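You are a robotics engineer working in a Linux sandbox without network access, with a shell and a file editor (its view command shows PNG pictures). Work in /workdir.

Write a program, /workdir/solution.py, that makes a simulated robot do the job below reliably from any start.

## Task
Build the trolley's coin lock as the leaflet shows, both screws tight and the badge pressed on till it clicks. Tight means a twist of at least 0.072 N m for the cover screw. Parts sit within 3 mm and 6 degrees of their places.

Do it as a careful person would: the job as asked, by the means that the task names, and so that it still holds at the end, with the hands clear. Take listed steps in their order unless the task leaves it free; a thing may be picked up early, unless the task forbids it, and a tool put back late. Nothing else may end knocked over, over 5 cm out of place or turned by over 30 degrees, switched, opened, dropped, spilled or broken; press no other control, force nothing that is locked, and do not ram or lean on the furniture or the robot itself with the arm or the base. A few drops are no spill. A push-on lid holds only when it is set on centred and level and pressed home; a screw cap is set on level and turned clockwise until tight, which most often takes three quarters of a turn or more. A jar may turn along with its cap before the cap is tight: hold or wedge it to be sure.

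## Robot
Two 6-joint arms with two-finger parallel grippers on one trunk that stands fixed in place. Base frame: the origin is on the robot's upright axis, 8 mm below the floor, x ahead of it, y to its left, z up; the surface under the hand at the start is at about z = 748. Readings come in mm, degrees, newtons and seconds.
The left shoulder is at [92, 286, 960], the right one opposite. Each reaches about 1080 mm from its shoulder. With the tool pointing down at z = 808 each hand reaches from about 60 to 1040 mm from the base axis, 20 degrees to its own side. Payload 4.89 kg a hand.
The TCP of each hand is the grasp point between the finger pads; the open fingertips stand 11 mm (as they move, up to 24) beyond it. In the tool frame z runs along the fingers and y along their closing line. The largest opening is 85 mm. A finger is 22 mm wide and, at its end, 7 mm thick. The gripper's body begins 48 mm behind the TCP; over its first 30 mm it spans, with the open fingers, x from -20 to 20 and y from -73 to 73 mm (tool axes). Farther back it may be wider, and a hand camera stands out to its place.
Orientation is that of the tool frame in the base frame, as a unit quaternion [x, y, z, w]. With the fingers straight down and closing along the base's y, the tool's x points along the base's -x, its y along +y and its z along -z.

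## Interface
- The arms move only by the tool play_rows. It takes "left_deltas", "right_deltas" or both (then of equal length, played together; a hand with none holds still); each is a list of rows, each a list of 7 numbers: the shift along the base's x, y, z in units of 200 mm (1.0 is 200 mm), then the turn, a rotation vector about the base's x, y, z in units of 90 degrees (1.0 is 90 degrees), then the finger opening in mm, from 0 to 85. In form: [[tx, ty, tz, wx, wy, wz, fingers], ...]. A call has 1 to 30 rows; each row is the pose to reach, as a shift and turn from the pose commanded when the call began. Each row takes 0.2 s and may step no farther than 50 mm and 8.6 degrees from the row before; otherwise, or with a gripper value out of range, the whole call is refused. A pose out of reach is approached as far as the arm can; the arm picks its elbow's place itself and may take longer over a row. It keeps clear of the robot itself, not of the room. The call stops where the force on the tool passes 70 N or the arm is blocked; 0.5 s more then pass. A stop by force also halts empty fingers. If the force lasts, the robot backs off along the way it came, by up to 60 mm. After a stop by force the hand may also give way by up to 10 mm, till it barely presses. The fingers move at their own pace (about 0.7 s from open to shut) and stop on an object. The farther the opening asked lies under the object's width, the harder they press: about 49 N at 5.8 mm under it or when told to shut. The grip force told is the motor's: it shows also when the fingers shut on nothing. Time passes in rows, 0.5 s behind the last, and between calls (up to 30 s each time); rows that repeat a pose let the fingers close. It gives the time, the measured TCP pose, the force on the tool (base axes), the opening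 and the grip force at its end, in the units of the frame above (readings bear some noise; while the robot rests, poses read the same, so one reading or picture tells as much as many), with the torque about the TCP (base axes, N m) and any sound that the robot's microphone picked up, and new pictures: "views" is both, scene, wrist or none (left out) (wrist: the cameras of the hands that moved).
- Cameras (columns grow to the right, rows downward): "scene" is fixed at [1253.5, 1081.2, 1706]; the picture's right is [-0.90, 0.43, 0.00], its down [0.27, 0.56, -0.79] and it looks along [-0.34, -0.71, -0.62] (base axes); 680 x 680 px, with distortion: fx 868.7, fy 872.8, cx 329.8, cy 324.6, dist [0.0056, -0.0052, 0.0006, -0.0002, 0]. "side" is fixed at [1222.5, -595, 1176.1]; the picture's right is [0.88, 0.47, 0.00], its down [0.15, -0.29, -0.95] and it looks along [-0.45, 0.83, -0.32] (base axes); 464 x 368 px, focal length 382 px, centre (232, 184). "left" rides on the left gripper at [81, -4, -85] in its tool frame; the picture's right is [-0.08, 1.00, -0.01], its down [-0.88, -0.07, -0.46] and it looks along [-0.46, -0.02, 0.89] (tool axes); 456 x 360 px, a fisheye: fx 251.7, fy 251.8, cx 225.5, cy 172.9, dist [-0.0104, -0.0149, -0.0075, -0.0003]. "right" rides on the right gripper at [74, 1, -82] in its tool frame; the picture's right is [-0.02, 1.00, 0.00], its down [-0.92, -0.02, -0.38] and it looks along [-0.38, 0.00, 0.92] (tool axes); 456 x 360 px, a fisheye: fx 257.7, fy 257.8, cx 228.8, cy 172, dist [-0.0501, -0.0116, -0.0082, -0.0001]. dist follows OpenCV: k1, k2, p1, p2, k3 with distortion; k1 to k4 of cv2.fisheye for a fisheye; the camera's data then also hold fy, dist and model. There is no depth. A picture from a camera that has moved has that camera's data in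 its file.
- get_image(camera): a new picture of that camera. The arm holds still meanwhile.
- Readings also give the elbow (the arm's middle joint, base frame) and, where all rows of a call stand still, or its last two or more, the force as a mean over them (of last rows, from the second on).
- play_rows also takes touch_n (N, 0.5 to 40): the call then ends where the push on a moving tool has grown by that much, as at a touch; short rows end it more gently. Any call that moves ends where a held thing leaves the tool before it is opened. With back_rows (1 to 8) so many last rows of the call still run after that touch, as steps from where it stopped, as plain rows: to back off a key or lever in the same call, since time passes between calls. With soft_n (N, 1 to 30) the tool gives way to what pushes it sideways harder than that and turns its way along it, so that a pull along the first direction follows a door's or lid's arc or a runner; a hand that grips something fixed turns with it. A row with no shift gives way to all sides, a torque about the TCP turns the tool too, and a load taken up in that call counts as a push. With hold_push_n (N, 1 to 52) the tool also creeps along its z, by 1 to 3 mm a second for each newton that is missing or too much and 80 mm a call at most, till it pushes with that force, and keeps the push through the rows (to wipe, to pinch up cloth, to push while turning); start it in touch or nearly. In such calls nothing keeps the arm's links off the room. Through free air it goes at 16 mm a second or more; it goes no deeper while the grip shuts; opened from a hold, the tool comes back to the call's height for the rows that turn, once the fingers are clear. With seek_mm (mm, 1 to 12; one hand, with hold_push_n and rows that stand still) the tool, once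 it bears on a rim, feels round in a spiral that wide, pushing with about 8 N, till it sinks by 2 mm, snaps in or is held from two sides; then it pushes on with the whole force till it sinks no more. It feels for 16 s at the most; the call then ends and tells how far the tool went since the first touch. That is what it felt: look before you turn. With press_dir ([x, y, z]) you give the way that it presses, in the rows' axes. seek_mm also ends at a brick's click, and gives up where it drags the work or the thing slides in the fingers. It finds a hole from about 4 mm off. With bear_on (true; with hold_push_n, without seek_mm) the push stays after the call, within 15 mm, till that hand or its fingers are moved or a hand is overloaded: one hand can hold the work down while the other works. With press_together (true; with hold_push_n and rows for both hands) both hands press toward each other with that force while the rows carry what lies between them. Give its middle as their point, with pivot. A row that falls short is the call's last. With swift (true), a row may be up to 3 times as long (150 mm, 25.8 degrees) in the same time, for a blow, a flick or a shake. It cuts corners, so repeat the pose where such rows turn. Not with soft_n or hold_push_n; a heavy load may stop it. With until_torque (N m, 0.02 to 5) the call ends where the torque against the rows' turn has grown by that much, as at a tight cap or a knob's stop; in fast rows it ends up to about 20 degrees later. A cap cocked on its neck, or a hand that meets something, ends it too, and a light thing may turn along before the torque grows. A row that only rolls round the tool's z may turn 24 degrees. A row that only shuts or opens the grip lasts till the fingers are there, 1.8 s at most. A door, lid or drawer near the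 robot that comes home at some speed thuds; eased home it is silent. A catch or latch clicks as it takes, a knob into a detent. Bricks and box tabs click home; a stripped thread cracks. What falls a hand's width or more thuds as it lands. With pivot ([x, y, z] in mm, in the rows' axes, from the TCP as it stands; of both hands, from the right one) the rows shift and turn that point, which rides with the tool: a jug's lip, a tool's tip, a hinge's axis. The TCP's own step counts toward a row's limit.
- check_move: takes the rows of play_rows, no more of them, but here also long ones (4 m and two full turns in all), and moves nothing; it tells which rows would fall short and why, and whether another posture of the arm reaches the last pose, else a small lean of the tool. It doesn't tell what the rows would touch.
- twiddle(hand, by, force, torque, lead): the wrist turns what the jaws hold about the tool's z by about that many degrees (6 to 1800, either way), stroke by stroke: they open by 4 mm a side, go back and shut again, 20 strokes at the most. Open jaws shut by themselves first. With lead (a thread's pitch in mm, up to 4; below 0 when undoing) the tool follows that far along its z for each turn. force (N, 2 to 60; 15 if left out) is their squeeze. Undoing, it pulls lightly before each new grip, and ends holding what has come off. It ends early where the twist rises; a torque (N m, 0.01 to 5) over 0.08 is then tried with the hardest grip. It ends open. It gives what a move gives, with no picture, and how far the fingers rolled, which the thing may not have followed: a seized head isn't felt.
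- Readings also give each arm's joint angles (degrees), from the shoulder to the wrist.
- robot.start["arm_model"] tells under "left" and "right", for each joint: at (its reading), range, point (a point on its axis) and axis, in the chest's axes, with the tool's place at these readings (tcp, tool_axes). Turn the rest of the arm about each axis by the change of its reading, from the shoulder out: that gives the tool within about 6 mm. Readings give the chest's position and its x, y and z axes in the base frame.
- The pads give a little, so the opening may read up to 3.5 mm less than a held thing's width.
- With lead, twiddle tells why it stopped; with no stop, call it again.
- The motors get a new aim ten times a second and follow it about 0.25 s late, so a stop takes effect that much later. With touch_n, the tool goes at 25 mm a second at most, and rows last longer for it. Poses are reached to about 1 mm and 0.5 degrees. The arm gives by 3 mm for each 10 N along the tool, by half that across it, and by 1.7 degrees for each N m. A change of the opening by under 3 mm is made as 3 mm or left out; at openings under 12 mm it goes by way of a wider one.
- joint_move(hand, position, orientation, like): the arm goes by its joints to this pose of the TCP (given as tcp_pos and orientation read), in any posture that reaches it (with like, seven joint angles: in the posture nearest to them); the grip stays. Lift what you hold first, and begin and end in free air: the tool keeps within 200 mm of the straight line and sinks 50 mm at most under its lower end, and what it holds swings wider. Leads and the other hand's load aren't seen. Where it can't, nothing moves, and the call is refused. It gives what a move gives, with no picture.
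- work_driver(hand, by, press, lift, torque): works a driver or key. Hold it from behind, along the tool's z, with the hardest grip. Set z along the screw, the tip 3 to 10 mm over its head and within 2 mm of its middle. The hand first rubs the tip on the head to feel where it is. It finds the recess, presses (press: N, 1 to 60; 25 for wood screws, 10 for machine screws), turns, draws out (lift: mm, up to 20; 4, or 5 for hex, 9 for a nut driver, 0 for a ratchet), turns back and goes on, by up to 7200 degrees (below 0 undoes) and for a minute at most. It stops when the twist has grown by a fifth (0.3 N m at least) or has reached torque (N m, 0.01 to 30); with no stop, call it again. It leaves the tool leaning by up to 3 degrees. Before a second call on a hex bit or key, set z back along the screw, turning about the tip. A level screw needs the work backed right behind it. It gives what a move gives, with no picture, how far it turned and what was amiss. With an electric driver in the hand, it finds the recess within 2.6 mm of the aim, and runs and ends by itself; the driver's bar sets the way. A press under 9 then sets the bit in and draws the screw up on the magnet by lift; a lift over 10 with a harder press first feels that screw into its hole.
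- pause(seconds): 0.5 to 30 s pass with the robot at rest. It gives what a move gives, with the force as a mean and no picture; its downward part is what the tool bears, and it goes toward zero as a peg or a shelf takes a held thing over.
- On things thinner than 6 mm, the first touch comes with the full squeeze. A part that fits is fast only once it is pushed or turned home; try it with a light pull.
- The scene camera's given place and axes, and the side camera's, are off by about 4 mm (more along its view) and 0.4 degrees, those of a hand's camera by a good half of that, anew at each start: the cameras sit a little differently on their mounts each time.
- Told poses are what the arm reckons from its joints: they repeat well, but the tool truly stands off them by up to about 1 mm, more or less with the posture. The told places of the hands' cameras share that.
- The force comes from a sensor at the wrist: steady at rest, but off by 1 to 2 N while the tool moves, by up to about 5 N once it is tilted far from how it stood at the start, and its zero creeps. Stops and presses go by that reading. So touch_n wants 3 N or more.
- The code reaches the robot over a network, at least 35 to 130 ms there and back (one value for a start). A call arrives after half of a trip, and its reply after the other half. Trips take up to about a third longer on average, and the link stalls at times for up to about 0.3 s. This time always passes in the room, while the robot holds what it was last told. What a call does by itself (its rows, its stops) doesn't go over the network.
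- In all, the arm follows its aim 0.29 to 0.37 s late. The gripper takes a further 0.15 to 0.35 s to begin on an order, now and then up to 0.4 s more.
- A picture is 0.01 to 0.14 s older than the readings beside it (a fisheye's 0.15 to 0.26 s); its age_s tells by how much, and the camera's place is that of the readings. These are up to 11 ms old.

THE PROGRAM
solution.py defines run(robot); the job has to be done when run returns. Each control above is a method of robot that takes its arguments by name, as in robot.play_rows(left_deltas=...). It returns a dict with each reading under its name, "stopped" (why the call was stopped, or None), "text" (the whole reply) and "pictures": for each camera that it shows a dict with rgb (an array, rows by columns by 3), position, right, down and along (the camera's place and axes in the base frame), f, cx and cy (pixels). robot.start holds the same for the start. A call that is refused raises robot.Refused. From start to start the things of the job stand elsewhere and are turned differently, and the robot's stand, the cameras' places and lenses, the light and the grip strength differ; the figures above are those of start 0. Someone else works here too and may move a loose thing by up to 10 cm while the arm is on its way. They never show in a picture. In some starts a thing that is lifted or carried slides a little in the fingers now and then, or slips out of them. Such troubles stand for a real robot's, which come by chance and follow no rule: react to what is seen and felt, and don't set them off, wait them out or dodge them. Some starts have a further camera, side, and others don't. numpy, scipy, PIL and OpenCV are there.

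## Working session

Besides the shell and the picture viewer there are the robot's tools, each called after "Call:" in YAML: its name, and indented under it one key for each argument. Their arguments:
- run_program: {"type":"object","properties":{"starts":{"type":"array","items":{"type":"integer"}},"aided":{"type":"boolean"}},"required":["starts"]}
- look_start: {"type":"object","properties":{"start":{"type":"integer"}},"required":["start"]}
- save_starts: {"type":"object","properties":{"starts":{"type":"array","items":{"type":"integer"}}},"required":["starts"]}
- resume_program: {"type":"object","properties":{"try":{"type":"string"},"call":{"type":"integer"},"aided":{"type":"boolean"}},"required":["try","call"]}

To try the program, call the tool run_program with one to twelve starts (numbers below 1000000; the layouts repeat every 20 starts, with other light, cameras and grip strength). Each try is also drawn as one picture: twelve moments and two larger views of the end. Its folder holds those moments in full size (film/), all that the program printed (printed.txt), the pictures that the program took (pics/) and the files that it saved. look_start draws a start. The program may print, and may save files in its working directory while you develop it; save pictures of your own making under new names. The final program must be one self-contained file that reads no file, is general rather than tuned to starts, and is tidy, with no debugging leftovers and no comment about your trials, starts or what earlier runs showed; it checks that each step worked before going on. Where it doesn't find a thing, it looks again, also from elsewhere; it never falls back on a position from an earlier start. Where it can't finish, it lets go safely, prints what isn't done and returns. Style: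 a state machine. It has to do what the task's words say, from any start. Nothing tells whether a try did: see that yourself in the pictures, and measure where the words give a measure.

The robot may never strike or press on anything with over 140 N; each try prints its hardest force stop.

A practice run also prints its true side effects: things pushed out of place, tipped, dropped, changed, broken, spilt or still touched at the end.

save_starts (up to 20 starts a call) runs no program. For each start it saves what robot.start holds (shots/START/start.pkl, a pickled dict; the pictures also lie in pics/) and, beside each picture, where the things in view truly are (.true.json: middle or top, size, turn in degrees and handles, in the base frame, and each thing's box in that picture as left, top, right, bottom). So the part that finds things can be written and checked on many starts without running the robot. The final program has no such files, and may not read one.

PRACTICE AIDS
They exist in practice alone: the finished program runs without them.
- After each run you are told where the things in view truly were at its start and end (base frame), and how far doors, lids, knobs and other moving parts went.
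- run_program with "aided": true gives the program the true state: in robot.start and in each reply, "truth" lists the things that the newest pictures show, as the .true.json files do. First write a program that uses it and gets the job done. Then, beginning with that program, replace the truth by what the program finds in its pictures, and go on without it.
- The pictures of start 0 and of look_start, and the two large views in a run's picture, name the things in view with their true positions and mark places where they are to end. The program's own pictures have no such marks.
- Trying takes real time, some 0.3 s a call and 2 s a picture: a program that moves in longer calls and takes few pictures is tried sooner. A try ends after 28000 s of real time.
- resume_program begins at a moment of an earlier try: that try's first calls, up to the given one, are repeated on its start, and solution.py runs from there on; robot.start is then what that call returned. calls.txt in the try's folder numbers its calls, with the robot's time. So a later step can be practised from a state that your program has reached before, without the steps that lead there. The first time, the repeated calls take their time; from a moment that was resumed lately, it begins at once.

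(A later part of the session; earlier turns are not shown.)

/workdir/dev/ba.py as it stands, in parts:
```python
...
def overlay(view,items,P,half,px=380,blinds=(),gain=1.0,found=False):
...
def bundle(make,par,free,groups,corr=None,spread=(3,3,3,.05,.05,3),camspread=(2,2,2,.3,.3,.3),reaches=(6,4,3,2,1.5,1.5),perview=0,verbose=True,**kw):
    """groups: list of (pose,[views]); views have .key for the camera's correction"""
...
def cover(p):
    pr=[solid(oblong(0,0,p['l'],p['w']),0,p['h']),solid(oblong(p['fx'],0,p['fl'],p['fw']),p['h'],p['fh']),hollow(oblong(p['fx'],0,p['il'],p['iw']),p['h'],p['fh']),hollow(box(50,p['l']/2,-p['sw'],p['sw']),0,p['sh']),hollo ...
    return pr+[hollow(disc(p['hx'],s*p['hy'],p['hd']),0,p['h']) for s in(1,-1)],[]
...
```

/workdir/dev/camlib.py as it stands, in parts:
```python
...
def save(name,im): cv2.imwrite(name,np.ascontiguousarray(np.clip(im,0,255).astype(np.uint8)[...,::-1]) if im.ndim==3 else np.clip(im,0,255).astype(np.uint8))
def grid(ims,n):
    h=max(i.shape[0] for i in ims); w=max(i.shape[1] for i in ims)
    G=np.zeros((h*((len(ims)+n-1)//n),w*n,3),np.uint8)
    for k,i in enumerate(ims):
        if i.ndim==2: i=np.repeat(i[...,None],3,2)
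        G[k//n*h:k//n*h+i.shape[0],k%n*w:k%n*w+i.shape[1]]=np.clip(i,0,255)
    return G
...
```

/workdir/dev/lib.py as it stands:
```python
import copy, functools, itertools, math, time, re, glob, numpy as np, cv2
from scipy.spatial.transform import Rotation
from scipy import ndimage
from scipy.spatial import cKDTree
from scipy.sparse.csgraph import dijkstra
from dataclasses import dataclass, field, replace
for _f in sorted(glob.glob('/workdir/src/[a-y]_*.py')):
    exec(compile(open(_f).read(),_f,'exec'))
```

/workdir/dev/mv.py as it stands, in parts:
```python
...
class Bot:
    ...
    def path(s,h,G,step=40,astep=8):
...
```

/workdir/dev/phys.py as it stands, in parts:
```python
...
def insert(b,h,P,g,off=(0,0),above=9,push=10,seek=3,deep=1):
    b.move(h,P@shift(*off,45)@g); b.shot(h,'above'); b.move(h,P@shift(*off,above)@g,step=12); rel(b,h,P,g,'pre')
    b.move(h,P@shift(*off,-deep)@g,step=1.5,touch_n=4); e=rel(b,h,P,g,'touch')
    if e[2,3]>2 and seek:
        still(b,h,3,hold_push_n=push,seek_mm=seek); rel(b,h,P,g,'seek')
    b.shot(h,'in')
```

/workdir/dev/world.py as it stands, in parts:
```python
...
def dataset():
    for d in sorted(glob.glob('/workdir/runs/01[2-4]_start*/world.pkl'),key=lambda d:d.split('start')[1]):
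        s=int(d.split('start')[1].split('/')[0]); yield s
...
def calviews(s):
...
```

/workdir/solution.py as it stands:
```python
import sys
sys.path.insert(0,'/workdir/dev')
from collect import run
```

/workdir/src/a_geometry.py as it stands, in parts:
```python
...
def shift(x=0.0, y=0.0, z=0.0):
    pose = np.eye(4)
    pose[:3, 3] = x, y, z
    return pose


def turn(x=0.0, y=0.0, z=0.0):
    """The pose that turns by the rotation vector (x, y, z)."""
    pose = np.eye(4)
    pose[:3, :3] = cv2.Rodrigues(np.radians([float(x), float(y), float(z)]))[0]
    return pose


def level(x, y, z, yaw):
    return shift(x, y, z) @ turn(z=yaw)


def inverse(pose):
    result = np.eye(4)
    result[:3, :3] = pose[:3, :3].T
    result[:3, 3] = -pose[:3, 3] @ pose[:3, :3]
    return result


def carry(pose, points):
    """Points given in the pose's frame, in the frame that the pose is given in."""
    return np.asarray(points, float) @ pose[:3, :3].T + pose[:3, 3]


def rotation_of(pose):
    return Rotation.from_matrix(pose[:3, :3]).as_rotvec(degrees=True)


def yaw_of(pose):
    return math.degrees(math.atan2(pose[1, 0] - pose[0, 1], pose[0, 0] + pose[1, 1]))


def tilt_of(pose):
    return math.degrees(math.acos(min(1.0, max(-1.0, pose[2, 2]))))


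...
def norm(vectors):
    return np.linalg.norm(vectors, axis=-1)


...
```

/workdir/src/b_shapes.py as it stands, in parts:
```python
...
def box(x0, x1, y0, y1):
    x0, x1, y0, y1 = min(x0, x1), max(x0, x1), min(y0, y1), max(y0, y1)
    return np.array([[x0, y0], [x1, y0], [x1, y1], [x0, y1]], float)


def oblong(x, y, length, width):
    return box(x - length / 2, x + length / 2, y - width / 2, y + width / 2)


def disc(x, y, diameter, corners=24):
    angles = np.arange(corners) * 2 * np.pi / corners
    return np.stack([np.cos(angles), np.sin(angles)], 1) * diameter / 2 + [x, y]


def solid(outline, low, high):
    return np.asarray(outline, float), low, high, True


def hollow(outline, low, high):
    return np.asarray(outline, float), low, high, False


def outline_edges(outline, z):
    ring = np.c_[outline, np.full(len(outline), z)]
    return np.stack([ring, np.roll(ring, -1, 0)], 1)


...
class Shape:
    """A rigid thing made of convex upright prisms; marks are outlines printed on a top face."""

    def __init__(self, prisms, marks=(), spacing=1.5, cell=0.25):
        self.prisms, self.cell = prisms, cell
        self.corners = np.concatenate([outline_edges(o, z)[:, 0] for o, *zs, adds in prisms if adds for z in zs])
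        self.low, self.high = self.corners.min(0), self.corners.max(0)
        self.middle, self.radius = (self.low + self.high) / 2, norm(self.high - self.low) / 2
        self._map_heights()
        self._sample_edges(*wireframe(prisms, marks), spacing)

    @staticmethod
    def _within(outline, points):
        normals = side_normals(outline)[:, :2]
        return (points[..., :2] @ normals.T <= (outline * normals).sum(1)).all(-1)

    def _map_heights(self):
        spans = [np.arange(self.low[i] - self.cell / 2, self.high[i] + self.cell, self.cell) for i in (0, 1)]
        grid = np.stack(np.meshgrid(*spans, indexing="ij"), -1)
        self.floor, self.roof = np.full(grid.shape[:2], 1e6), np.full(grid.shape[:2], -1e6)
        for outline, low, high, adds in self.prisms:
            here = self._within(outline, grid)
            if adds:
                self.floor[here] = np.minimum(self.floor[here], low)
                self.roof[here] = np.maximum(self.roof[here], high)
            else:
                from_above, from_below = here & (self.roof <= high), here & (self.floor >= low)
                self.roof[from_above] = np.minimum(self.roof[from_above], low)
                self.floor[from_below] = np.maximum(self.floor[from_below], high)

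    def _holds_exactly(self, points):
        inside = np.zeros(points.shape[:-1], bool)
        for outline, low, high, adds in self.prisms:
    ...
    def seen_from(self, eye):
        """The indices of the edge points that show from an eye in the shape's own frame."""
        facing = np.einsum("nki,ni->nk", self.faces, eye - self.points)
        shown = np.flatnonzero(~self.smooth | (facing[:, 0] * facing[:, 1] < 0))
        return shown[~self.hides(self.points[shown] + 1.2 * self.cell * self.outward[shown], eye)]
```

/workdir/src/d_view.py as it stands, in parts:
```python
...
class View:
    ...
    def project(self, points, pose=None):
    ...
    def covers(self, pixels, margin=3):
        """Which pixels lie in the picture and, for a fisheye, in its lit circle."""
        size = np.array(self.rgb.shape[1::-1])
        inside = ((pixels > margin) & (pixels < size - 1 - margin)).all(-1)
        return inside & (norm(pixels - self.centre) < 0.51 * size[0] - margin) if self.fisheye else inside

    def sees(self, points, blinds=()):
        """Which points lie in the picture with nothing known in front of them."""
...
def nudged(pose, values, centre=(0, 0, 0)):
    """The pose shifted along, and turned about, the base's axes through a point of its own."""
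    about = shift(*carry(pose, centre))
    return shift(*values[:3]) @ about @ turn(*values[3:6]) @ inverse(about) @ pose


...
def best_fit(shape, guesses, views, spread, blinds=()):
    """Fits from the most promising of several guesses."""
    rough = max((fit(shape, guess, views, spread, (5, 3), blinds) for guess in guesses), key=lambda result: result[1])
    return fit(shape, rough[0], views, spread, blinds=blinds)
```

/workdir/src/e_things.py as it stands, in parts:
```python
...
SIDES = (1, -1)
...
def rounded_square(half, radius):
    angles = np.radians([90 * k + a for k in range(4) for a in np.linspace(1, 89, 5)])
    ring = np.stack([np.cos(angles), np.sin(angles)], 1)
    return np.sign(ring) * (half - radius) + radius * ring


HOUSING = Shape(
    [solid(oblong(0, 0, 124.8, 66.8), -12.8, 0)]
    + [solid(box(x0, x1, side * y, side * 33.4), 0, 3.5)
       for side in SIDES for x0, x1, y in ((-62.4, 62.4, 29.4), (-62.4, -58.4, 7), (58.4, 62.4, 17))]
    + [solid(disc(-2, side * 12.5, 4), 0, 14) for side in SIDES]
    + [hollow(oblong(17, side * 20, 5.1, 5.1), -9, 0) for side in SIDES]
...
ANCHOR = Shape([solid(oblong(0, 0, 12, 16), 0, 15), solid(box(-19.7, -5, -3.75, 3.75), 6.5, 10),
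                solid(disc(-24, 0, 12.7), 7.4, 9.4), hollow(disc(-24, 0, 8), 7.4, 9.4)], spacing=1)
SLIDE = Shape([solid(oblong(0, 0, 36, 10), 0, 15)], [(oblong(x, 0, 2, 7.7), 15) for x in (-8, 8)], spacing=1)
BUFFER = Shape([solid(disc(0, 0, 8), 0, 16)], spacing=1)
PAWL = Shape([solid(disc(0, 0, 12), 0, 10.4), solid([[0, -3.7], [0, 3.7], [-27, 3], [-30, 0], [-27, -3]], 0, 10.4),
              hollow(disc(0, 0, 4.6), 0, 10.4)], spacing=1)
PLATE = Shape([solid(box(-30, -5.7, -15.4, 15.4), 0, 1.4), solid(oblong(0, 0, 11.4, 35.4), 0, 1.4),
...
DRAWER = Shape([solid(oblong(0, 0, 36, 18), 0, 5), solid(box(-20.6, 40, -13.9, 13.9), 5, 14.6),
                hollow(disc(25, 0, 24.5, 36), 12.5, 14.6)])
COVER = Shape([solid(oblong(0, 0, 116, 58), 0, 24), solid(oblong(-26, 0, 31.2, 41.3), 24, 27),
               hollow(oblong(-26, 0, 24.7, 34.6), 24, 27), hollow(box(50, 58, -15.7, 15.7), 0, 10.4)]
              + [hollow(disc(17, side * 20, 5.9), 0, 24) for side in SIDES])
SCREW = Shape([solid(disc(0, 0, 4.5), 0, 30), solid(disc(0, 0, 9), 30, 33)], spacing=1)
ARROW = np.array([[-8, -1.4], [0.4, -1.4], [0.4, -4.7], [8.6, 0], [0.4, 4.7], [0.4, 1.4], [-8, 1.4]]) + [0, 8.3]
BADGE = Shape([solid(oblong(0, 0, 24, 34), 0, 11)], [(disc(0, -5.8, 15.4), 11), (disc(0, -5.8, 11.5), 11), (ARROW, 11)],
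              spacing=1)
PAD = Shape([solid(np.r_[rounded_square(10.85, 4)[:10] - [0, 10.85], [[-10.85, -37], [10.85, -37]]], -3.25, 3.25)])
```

```bash
cd /workdir && cat > src/d_vsearch.py <<'E'
# ---------------------------------------------------------------------------
# Searching pictures for a shape
# ---------------------------------------------------------------------------

ON_TABLE = (3, 3, 0.5, 0.01, 0.01, 5)
CUBE_RIM = np.concatenate([np.linspace(a, b, 10) for a, b in outline_edges(box(-1, 1, -1, 1), 1)])
CUBE_FACES = np.array([np.roll(CUBE_RIM * side, axis, 1) for axis in range(3) for side in (1, -1)])


def open_pixels(view, crates):
    """Which pixels of a view show neither its own gripper nor one of the crates."""
    mask = view.covers(np.indices(view.rgb.shape[1::-1]).T).astype(np.uint8, order="C")
    for into, half in [*view.blinds, *crates]:
        for face in view.project(carry(inverse(into), CUBE_FACES * half)):
            cv2.fillPoly(mask, [np.round(face).astype(np.int32)], 0)
    return cv2.erode(mask, np.ones((3, 3)))


def nearest_views(views, points, crates=(), count=3):
    """The views that show most of the points, from closest by."""
    merits = [view.sees(points, crates).mean() ** 2 / norm(view.eye - points.mean(0)) for view in views]
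    return [views[i] for i in np.argsort(merits)[::-1][:count] if merits[i] > 0.55 * max(merits)]


def likeness(shape, pose, views, crates=()):
    """How well the colour at a pose goes with the shape's own, from 0 to 1."""
    points = carry(pose, shape.tops)
    colours = np.concatenate([view.colours(points[view.sees(points, crates)]) for view in views] + [np.zeros((0, 3))])
    if not len(colours):
        return 0.0
    red, green, blue = np.log(np.median(colours, 0) + 5)
    miss = norm(np.array([red - green, blue - (red + green) / 2]) - shape.tint) / (0.3 + 0.3 * norm(shape.tint))
    return 1 / (1 + miss**6)


class Sweep:
    """The level edges that some views show over a patch of the table, leaving out what the crates cover."""

    def __init__(self, views, middle, half, cell, crates=()):
        self.views, self.cell, self.crates, self.spectra = views, cell, crates, {}
        counts = [fft.next_fast_len(int(2 * h / cell)) for h in np.broadcast_to(half, 2)]
        self.grid = (np.moveaxis(np.indices(counts), 0, -1) - np.divide(counts, 2)) * cell + middle[:2]
        self.tensors = []
        for view in views:
            dx, dy = view.slopes
            tensor = np.stack([dx * dx, dx * dy, dy * dy], -1).sum(2)
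            tensor /= tensor[..., :1] + tensor[..., 2:] + 50
            self.tensors.append(np.dstack([tensor, np.ones_like(dx[..., 0])]) * open_pixels(view, crates)[..., None])

    def spectrum(self, z):
        """The Fourier transform of the edges at a height, each given by twice the angle of its normal."""
        if z not in self.spectra:
            edges, weights = 0, 0.05
            for view, tensor in zip(self.views, self.tensors):
                pixels = view.project(np.insert(self.grid, 2, z, -1)).astype(np.float32)
                (xu, yu), (xv, yv) = (np.moveaxis(slope, -1, 0) for slope in np.gradient(pixels, axis=(0, 1)))
                xx, xy, yy, shown = np.moveaxis(cv2.remap(tensor, pixels, None, cv2.INTER_LINEAR), -1, 0)
                x, y, weight = xu + 1j * xv, yu + 1j * yv, np.abs(xu * yv - xv * yu)
                doubled = xx * x * x + 2 * xy * x * y + yy * y * y
                edges, weights = edges + doubled * (weight * (xx + yy) / (np.abs(doubled) + 1e-6)), weights + weight * shown
            self.spectra[z] = fft.fft2(edges / weights)
        return self.spectra[z]

    def guesses(self, shape, rest, yaws, count):
        """Scored poses at which the shape's upper edges show; rest gives its height and the face that it lies on."""
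        eyes = carry(inverse(rest), np.c_[disc(0, 0, 3000, 5), np.full(5, 5000)])
        index = functools.reduce(np.intersect1d, [shape.seen_from(eye) for eye in eyes])
        index = index[np.abs(shape.tangents[index] @ rest[2, :3]) < 0.3]
        rest = shift(*-carry(rest, shape.middle)[:2]) @ rest
        points, tangents = carry(rest, shape.points[index]), shape.tangents[index] @ rest[:2, :3].T @ [1, 1j]
        heights = np.round(points[:, 2] / (2 * self.cell)) * 2 * self.cell
        best, best_yaw = np.zeros((2, *self.grid.shape[:2]))
        for yaw in np.arange(*yaws, min(12, 150 * self.cell / shape.radius)):
            cells, product = np.round(carry(turn(z=yaw), points)[:, :2] / self.cell).astype(int), 0
            for z in np.unique(heights):
                stamp = np.zeros(best.shape, np.complex64)
                np.add.at(stamp, tuple(cells[heights == z].T), -(tangents[heights == z] * 1j ** (yaw / 90)) ** 2)
                product = product + self.spectrum(z) * fft.fft2(stamp).conj()
            scores = fft.ifft2(product).real / len(points)
            best, best_yaw = np.maximum(best, scores), np.where(scores > best, yaw, best_yaw)
        peaks = sorted(zip(*np.nonzero((best == ndimage.maximum_filter(best, 7)) & (best > 0.1))), key=lambda at: -best[at])
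        return [(level(*self.grid[at], 0, best_yaw[at]) @ rest, best[at]) for at in peaks[:count]]

    def find(self, shape, rest, yaws=(0, 360), spread=ON_TABLE, count=4):
        """Fitted poses of the shape with their merits (0 to 1), the best first."""
        hopes, found = [], []
        for pose, score in self.guesses(shape, rest, yaws, 10 * count):
            views = nearest_views(self.views, carry(pose, shape.tops), self.crates)
            hopes.append((score * likeness(shape, pose, views, self.crates), pose, views))
        for hope, pose, views in sorted(hopes, key=lambda entry: -entry[0])[:count]:
            if hope > 0.05:
                turned = [nudged(pose, (0, 0, 0, 0, 0, yaw), shape.middle) for yaw in np.arange(0, yaws[1] - yaws[0], 90)]
                pose, support = best_fit(shape, turned, views, spread, self.crates)
                found.append((pose, support * likeness(shape, pose, views, self.crates)))
        return sorted(found, key=lambda entry: -entry[1])
E
python3 - <<'E'
p='src/b_shapes.py'; s=open(p).read()
s=s.replace('''    """A rigid thing made of convex upright prisms; marks are outlines printed on a top face."""

    def __init__(self, prisms, marks=(), spacing=1.5, cell=0.25):
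        self.prisms, self.cell = prisms, cell
''','''    """A rigid thing made of convex upright prisms; marks are outlines printed on a top face.

    tint is its colour: the logarithms of red over green, and of blue over those two.
    """

    def __init__(self, prisms, marks=(), tint=(0, 0), spacing=1.5, cell=0.25):
        self.prisms, self.tint, self.cell = prisms, np.array(tint, float), cell
''')
s=s.replace('''                self.floor[from_below] = np.maximum(self.floor[from_below], high)
''','''                self.floor[from_below] = np.maximum(self.floor[from_below], high)
        inner = np.dstack([grid, self.roof])[ndimage.distance_transform_edt(self.roof > self.floor) * self.cell > 2]
        self.tops = inner[np.linspace(0, len(inner) - 1, 60).astype(int)]
''')
open(p,'w').write(s)
p='src/e_things.py'; s=open(p).read()
s=s.replace("7.4, 9.4)], spacing=1)","7.4, 9.4)],\n               tint=(-0.55, -0.16), spacing=1)")
s=s.replace("0, 16)], spacing=1)","0, 16)], tint=(0.58, -1.05), spacing=1)")
s=s.replace("0, 10.4)], spacing=1)","0, 10.4)], tint=(0.24, -1.25), spacing=1)")
s=s.replace("12.5, 14.6)])","12.5, 14.6)], tint=(0.85, -0.5))")
s=s.replace("0, 24) for side in SIDES])","0, 24) for side in SIDES], tint=(-0.32, 0.63))")
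s=s.replace("(ARROW, 11)],\n              spacing=1)","(ARROW, 11)],\n              tint=(0.16, -1.3), spacing=1)")
s=s.replace('''PAD = Shape''','''STRIP = Shape([solid(box(-15, 15, -20, 63), 0, 17), solid(box(-15, 15, 63, 155), 0, 7.8)]
              + [hollow(oblong(0, y, size, size), 3, 17) for y, size in ((0, 5.5), (45, 5.5), (90, 9.4), (135, 9.4))])
DRIVER = Shape([solid(rounded_square(21, 7), 86, 220)], [(oblong(0, 0, 14, 3), 220), (oblong(0, 0, 3, 14), 220)],
               tint=(1.0, -0.55))
PAD = Shape''')
open(p,'w').write(s)
p='dev/lib.py'; s=open(p).read().replace('from scipy import ndimage','from scipy import ndimage, fft'); open(p,'w').write(s)
E
cat > tmp/t.py <<'E'
import sys,copy; sys.path.insert(0,'/workdir/dev')
from world import *
def err(T,G): e=inverse(G)@T; return f'{e[0,3]:.0f},{e[1,3]:.0f},{e[2,3]:.1f},{yaw_of(e):.0f}'
for s in list(dataset())[int(sys.argv[1])::2]:
    V,W,C=calviews(s); vs=V[3:17]; t=time.time(); o=[s]
    sw=Sweep(vs,(780,200),(280,480),2.5)
    f=sorted([r for z in(790,800,810) for r in sw.find(HOUSING,shift(z=z),(-40,40),(4,4,6,.01,.01,4),2)],key=lambda r:-r[1]); H=f[0][0]; z=H[2,3]-60
    o+=['H',err(H,W['housing']),np.array([r[1] for r in f[:4]]),f'{time.time()-t:.1f}s']
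    f=sw.find(STRIP,shift(z=z),(-40,40)); o+=['S',err(f[0][0],W['strip']),np.array([r[1] for r in f[:2]])]
    f=sw.find(DRIVER,shift(z=z+6),(-40,40)); o+=['D',err(f[0][0],W['driver']),np.array([r[1] for r in f[:2]]),f'{time.time()-t:.1f}s','leafyaw %.1f'%yaw_of(inverse(W['housing'])@W['leaflet'][0])]
    print(*o,flush=True)
E
export OMP_NUM_THREADS=1 OPENBLAS_NUM_THREADS=1; python3 tmp/t.py 0 > tmp/o1 & python3 tmp/t.py 1 > tmp/o2; wait; cat tmp/o1 tmp/o2
```

```text
40 H -1,-0,-3.4,0 [0.68 0.68 0.68 0.25] 2.4s S 0,1,-3.4,-0 [0.76 0.46] D -0,-2,2.0,-0 [0.59 0.25] 3.5s leafyaw 4.3
42 H -0,-1,-2.2,0 [0.66 0.66 0.44 0.25] 1.9s S 1,1,-4.6,-0 [0.76 0.5 ] D -2,-0,1.7,1 [0.27 0.14] 3.0s leafyaw -6.7
44 H -1,1,-3.3,0 [0.73 0.73 0.73 0.23] 2.2s S -1,1,-0.8,-0 [0.78 0.47] D 1,0,2.4,-1 [0.51 0.09] 3.2s leafyaw 1.4
46 H 1,1,2.5,0 [0.59 0.58 0.58 0.25] 2.2s S 2,2,0.1,-0 [0.82 0.49] D 1,0,1.7,1 [0.59 0.07] 3.3s leafyaw 12.6
48 H 1,0,-2.1,0 [0.59 0.59 0.59 0.28] 2.2s S 1,2,-0.9,-1 [0.69 0.33] D 0,-1,3.3,0 [0.6  0.25] 3.3s leafyaw 6.9
50 H -1,1,0.3,-0 [0.65 0.65 0.65 0.21] 2.2s S 1,1,0.6,-0 [0.82 0.3 ] D 1,0,2.7,1 [0.31] 3.2s leafyaw 2.8
52 H -1,0,-0.4,0 [0.77 0.77 0.77 0.21] 2.1s S -1,0,-0.3,0 [0.85 0.52] D 0,-1,2.7,0 [0.54 0.05] 3.2s leafyaw 4.9
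54 H 1,-0,0.9,0 [0.64 0.64 0.64 0.25] 2.1s S 1,1,-0.1,0 [0.76 0.34] D -0,-1,2.8,-1 [0.59] 3.1s leafyaw -4.1
56 H 1,2,2.3,-1 [0.6  0.6  0.6  0.23] 2.3s S 0,-1,0.8,-1 [0.79 0.46] D 1,0,2.1,-0 [0.24] 3.4s leafyaw -1.9
58 H 0,-1,-1.3,0 [0.67 0.67 0.67 0.21] 2.0s S 1,-1,1.1,0 [0.83 0.61] D 0,1,3.6,-0 [0.57 0.06] 3.0s leafyaw 1.7
41 H 1,-1,-4.7,-0 [0.68 0.68 0.68 0.44] 2.2s S 2,-1,-6.1,-0 [0.71 0.54] D -1,-1,2.0,0 [0.55 0.2 ] 3.4s leafyaw -2.0
43 H -0,1,-1.2,-0 [0.74 0.74 0.74 0.22] 2.4s S 0,1,0.9,-0 [0.79 0.55] D 1,0,2.1,0 [0.59] 3.4s leafyaw 8.7
45 H 1,-2,-3.4,0 [0.71 0.65 0.65 0.25] 2.3s S 1,-1,-5.5,-0 [0.71 0.39] D -1,-1,1.5,1 [0.57] 3.3s leafyaw 6.0
47 H 1,0,1.9,-0 [0.7  0.69 0.69 0.25] 2.2s S 2,-1,1.2,-0 [0.82 0.51] D 0,-1,3.7,-1 [0.47 0.16] 3.3s leafyaw -0.3
49 H 1,1,-0.0,0 [0.63 0.63 0.63 0.2 ] 2.4s S 2,2,-0.2,0 [0.83 0.58] D 1,-0,1.8,2 [0.53 0.08] 3.6s leafyaw -0.4
51 H 2,-3,-3.5,0 [0.59 0.59 0.59 0.25] 2.2s S 2,-2,-4.4,-0 [0.7  0.34] D -0,-2,1.5,0 [0.59 0.26] 3.2s leafyaw -0.2
53 H 0,1,-1.6,-0 [0.69 0.69 0.69 0.23] 2.2s S 0,0,-0.6,0 [0.88 0.35] D 0,0,2.1,1 [0.63 0.02] 3.3s leafyaw -3.3
55 H -0,3,1.8,-0 [0.57 0.56 0.56 0.22] 2.3s S 3,-1,0.5,-0 [0.79 0.5 ] D 2,-1,2.0,0 [0.47 0.12] 3.4s leafyaw -2.3
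57 H -1,-1,6.4,0 [0.55 0.55 0.55 0.25] 2.4s S 1,-1,3.8,-0 [0.77 0.38] D 0,-0,3.9,2 [0.43] 3.4s leafyaw -7.0
59 H 1,2,-0.2,-0 [0.69 0.68 0.68 0.23] 2.1s S 2,1,0.1,-0 [0.81 0.57] D 1,1,2.0,0 [0.62 0.05] 3.2s leafyaw -2.6
```

```bash
cd /workdir && cat > tmp/t.py <<'E'
import sys,copy; sys.path.insert(0,'/workdir/dev')
from world import *
ims=[]
for s in (42,56,50):
    V,W,C=calviews(s); H,su=fit(HOUSING,W['housing'],V[17:22],(3,3,3,.01,.01,3)); z=H[2,3]-60
    G=W['driver'].copy(); G[2,3]=z+6; vs=[v for v in V if v.tag=='driver']
    T,su=best_fit(DRIVER,[G],vs+V[3:6],(3,3,3,1,1,3)); P=carry(T,DRIVER.tops)
    for v in vs+V[3:5]:
        l=np.log(np.median(v.colours(P),0)+5); print(s,np.exp(l)-5,np.array([l[0]-l[1],l[2]-(l[0]+l[1])/2]))
    print(su,T[2,3]-z,tilt_of(T),z-W['z'])
    ims+=[overlay(vs[0],[(DRIVER,T)],carry(T,[0,0,220]),45,px=330)]
    P=carry(T,[[0,0,h] for h in(60,80,100)]); c=sorted([v for v in V[17:] if v.sees(P).all() and norm(v.eye[:2]-P[0,:2])>90],key=lambda v:norm(v.eye-P[1]))
    ims+=[overlay(v,[(DRIVER,T)],carry(T,[0,0,100]),60,px=330) for v in c[:2]]+[overlay(V[2],[(DRIVER,T)],carry(T,[0,0,150]),100,px=330)]
save('tmp/a.png',grid(ims,4))
E
python3 tmp/t.py
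```

```text
42 [130.5  43.   21. ] [ 1.04 -1.13]
42 [154.   51.   23.5] [ 1.04 -1.2 ]
42 [131.  44.  21.] [ 1.02 -1.14]
0.5602506674474267 0.8958070739628283 1.3302440160609532 -0.4668466491731351
56 [254.  82.  44.] [ 1.09 -1.12]
56 [251.  78.  39.] [ 1.13 -1.2 ]
56 [87.5 56.5 42. ] [ 0.41 -0.47]
0.6142817014484355 3.2256788558516973 1.527761209322758 -1.045591209946906
50 [145.5  49.   24. ] [ 1.02 -1.13]
50 [159.5  52.   24. ] [ 1.06 -1.21]
50 [159.5  54.   25. ] [ 1.03 -1.19]
0.5966645994267801 2.5050748919213675 0.42928354696000626 0.16705521116796263
```

View /workdir/tmp/a.png

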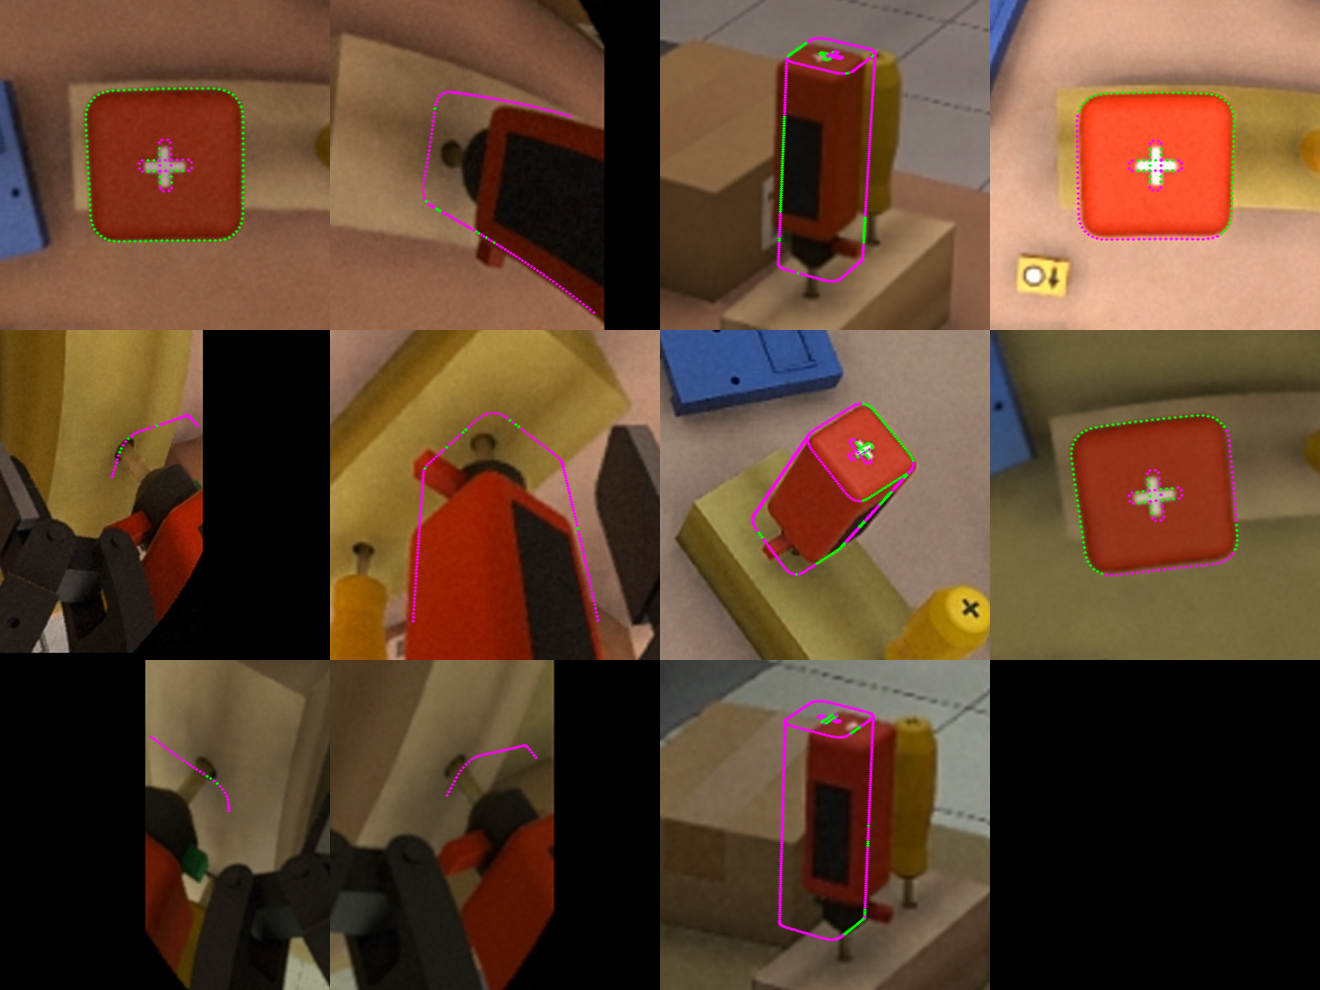

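```bash
cd /workdir && cat > tmp/t.py <<'E'
import sys,copy; sys.path.insert(0,'/workdir/dev')
from world import *
def rr(a,b,r):
    angles = np.radians([90 * k + x for k in range(4) for x in np.linspace(1, 89, 5)]); ring = np.stack([np.cos(angles), np.sin(angles)], 1)
    return np.sign(ring) * (np.array([a,b]) - r) + r * ring
def mk(p):
    c,w=p['c'],p['w']; q=np.array([[c,-w],[c,w],[w,w]]); cross=np.concatenate([carry(turn(z=90*k),np.c_[q,[0,0,0]])[:,:2] for k in range(4)])
    return [solid(rr(p['a'],p['b'],p['r']),p['lo'],p['hi'])],[(cross,p['top'])]
ims=[]
for s in (42,56,50,44,53,47):
    V,W,C=calviews(s); H,su=fit(HOUSING,W['housing'],V[17:22],(3,3,3,.01,.01,3)); z=H[2,3]-60
    G=W['driver'].copy(); G[2,3]=z+6; P=carry(G,[[0,0,h] for h in(120,160,200)])
    vs=[v for v in V if v.key=='left' and norm(v.eye-P[1])<380 and v.sees(P).any()]
    p,(T,),c,sh=bundle(mk,dict(a=20,b=21,r=7,lo=116,hi=218,top=221,c=6.5,w=1.2),['a','b','r','lo','hi','top','c','w'],[(G,vs)],{'left':C['left'][0]},spread=(2,2,.01,1,1,3),camspread=(.1,.1,.1,.1,.1,.1),verbose=False)
    print(s,len(vs),{k:round(float(x),1) for k,x in p.items()},(inverse(G)@T)[:3,3],rotation_of(inverse(G)@T))
    if s in(42,56): ims+=[overlay(v,[(sh,T)],carry(T,[0,0,180]),70,px=330) for v in sorted(vs,key=lambda v:norm(v.eye-P[2]))[:4]]
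save('tmp/a.png',grid(ims,4))
print([t for t in V[24].truth if 'driver' in t['name']])
E
python3 tmp/t.py
```

```text
42 4 {'a': 20.6, 'b': 20.6, 'r': 6.2, 'lo': 115.8, 'hi': 216.0, 'top': 220.1, 'c': 5.3, 'w': 1.3} [-1.45 -0.99 -0.  ] [-0.18  0.52  0.03]
56 7 {'a': 20.3, 'b': 20.3, 'r': 4.5, 'lo': 117.1, 'hi': 218.5, 'top': 221.6, 'c': 5.3, 'w': 1.3} [-0.81 -0.19  0.  ] [-0.06  0.32 -0.42]
50 6 {'a': 20.0, 'b': 20.1, 'r': 4.3, 'lo': 114.9, 'hi': 218.2, 'top': 220.8, 'c': 5.2, 'w': 1.4} [-0.52  1.38 -0.  ] [0.36 0.18 0.13]
44 6 {'a': 20.7, 'b': 20.6, 'r': 5.6, 'lo': 115.7, 'hi': 215.9, 'top': 220.2, 'c': 5.2, 'w': 1.3} [-1.58  0.44 -0.  ] [ 0.04  0.56 -0.21]
53 5 {'a': 20.4, 'b': 20.5, 'r': 5.5, 'lo': 116.2, 'hi': 217.5, 'top': 220.9, 'c': 5.2, 'w': 1.3} [-2.23 -0.21 -0.  ] [-0.04  0.64  0.13]
47 6 {'a': 20.3, 'b': 20.5, 'r': 4.7, 'lo': 117.0, 'hi': 217.7, 'top': 221.2, 'c': 5.2, 'w': 1.3} [-0.78 -0.48  0.  ] [-0.15  0.27  0.1 ]
[{'name': 'electric cross screwdriver', 'centre': [757.0, 272.0, 889.0], 'size': [42.0, 42.0, 134.0], 'yaw': 85.0, 'tilt': 0, 'foot_top_z': [822.0, 957.0]}, {'name': 'cross screwdriver', 'centre': [761.0, 357.0, 831.0], 'size': [32.0, 28.0, 190.0], 'yaw': 85.0, 'tilt': 1, 'foot_top_z': [736.0, 927.0]}, {'name': 'electric cross screwdriver shaft', 'centre': [756.0, 272.0, 786.0], 'moves': 'turns', 'axis': [0.01, 0.0, 1.0], 'pivot': [755.0, 272.0, 736.0], 'now': 0.0, 'shut_open': [0.0, 360.0]}]
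```

View /workdir/tmp/a.png

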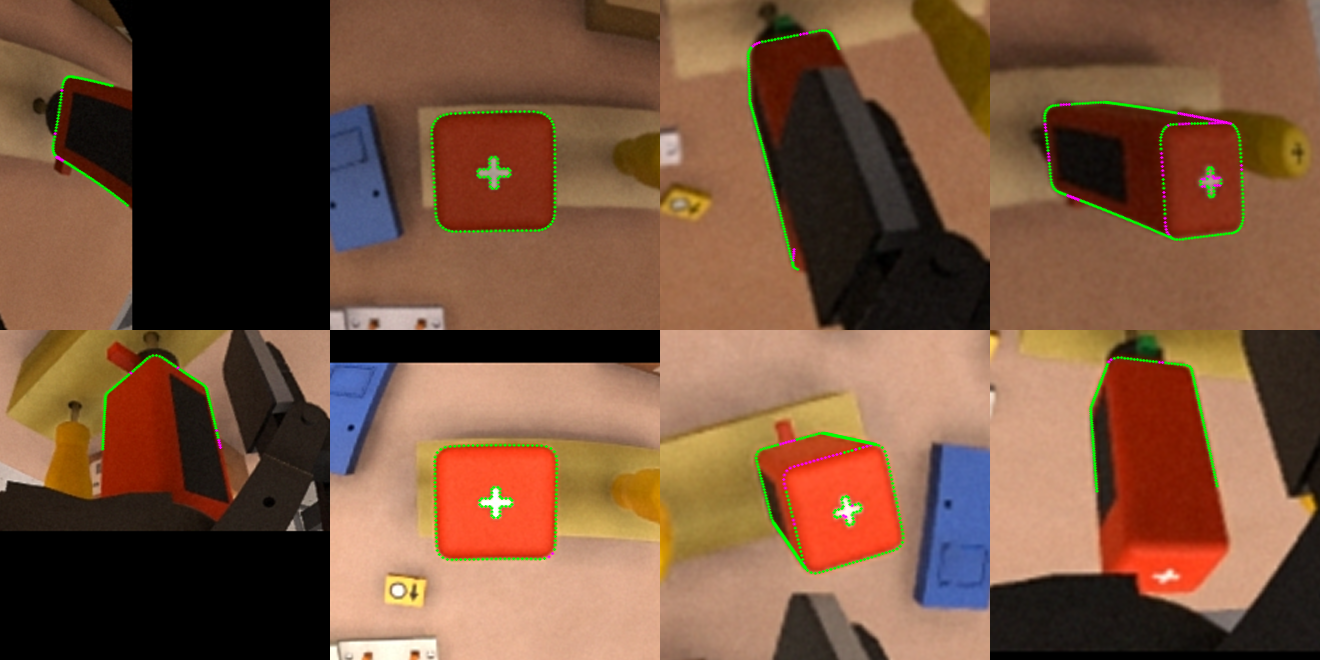

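```bash
cd /workdir && python3 - <<'E'
p='src/e_things.py'; s=open(p).read()
a=s.index('DRIVER = '); b=s.index('PAD = ')
s=s[:a]+'''CROSS = np.concatenate([np.array([[5.2, -1.3], [5.2, 1.3], [1.3, 1.3]]) @ turn(z=-90 * k)[:2, :2] for k in range(4)])
DRIVER = Shape([solid(rounded_square(20.4, 5), 116, 217.5)], [(CROSS, 220.7)], tint=(1.04, -1.15))
'''+s[b:]+'''LEAFLET_SLOPE = turn(y=60)


def leaflet_shape(width):
    return Shape([solid(box(-0.73 * width, 0, -width / 2, width / 2), -1, 0)], tint=(0, -0.15), spacing=6, cell=2)
'''
open(p,'w').write(s)
E
cat > tmp/t.py <<'E'
import sys,copy; sys.path.insert(0,'/workdir/dev')
from world import *
def err(T,G): e=inverse(G)@T; return f'{e[0,3]:.0f},{e[1,3]:.0f},{e[2,3]:.1f},{yaw_of(e):.0f}'
ims=[]
for s in list(dataset())[int(sys.argv[1])::2]:
    V,W,C=calviews(s); vs=V[3:17]; t=time.time(); o=[s]; z=W['z']
    sw=Sweep(vs,W['housing'][:2,3]-[200,60],(260,450),4)
    f=sorted([(*r,w) for w in range(360,490,12) for r in sw.find(leaflet_shape(w),shift(z=z)@LEAFLET_SLOPE,(-35,35),(6,6,3,.01,1,3),1)],key=lambda r:-r[1])
    print(s,err(f[0][0]@inverse(LEAFLET_SLOPE),W['leaflet'][0]),'%.1f'%tilt_of(f[0][0]),W['leaflet'][1],[(round(float(r[1]),2),r[2]) for r in f[:4]],f'{time.time()-t:.1f}s',flush=True)
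    if s in(40,42):
        sh=leaflet_shape(f[0][2]); T=f[0][0]
        for i in(2,3,7,14): v=V[i]; P=carry(T,sh.middle); ims.append(overlay(v,[(sh,T)],P,300,px=330))
if ims: save('tmp/a.png',grid(ims,4))
E
cat > tmp/two.sh <<'E'
export OMP_NUM_THREADS=1 OPENBLAS_NUM_THREADS=1; cd /workdir; python3 ${1:-tmp/t.py} 0 > tmp/o1 2>&1 & python3 ${1:-tmp/t.py} 1 > tmp/o2 2>&1; wait; cat tmp/o1 tmp/o2
E
sh tmp/two.sh
```

```text
40 4,-1,4.8,-0 60.6 436.0 [(0.86, 432), (0.83, 420), (0.81, 444), (0.66, 456)] 1.9s
42 3,1,4.7,1 60.1 436.0 [(0.79, 432), (0.76, 420), (0.7, 444), (0.62, 456)] 1.8s
44 3,-2,1.8,-0 59.6 402.0 [(0.75, 396), (0.68, 384), (0.63, 444), (0.58, 420)] 2.0s
46 3,-0,0.6,0 60.7 407.0 [(0.76, 408), (0.7, 432), (0.67, 456), (0.63, 360)] 1.8s
48 6,6,-6.4,0 59.9 402.0 [(0.59, 408), (0.53, 396), (0.49, 360), (0.4, 420)] 1.8s
50 3,4,7.6,0 59.6 424.0 [(0.78, 420), (0.73, 432), (0.69, 408), (0.6, 456)] 2.0s
52 4,-1,5.3,-0 59.6 454.0 [(0.88, 456), (0.85, 444), (0.71, 468), (0.7, 432)] 1.9s
54 4,7,5.3,0 59.4 429.0 [(0.74, 420), (0.6, 456), (0.57, 396), (0.56, 444)] 1.9s
56 7,-17,-1.7,-0 60.7 391.0 [(0.72, 360), (0.55, 420), (0.55, 396), (0.5, 372)] 1.8s
58 5,6,8.9,1 59.4 419.0 [(0.81, 408), (0.69, 396), (0.66, 384), (0.6, 444)] 1.8s
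41 2,-7,7.4,-0 59.8 440.0 [(0.85, 432), (0.71, 396), (0.62, 444), (0.58, 456)] 1.9s
43 4,6,8.5,-0 60.0 433.0 [(0.72, 420), (0.71, 408), (0.68, 432), (0.68, 444)] 1.7s
45 2,-5,4.3,-0 59.6 430.0 [(0.76, 420), (0.62, 384), (0.58, 408), (0.55, 432)] 2.0s
47 5,5,7.3,-1 59.5 428.0 [(0.82, 420), (0.69, 408), (0.66, 384), (0.65, 432)] 1.8s
49 4,2,6.1,-0 59.8 439.0 [(0.77, 432), (0.72, 444), (0.7, 384), (0.66, 420)] 2.0s
51 5,-1,1.5,-0 60.7 411.0 [(0.83, 408), (0.81, 396), (0.75, 360), (0.69, 420)] 1.9s
53 5,5,9.6,-1 59.3 396.0 [(0.74, 384), (0.7, 444), (0.67, 432), (0.66, 456)] 1.9s
55 4,0,0.4,0 60.4 454.0 [(0.82, 456), (0.79, 468), (0.78, 444), (0.74, 396)] 1.9s
57 -0,-3,0.5,-0 60.1 437.0 [(0.79, 432), (0.61, 420), (0.56, 360), (0.55, 396)] 1.9s
59 3,-5,7.3,-0 59.9 441.0 [(0.81, 432), (0.76, 420), (0.69, 456), (0.66, 444)] 2.0s
```

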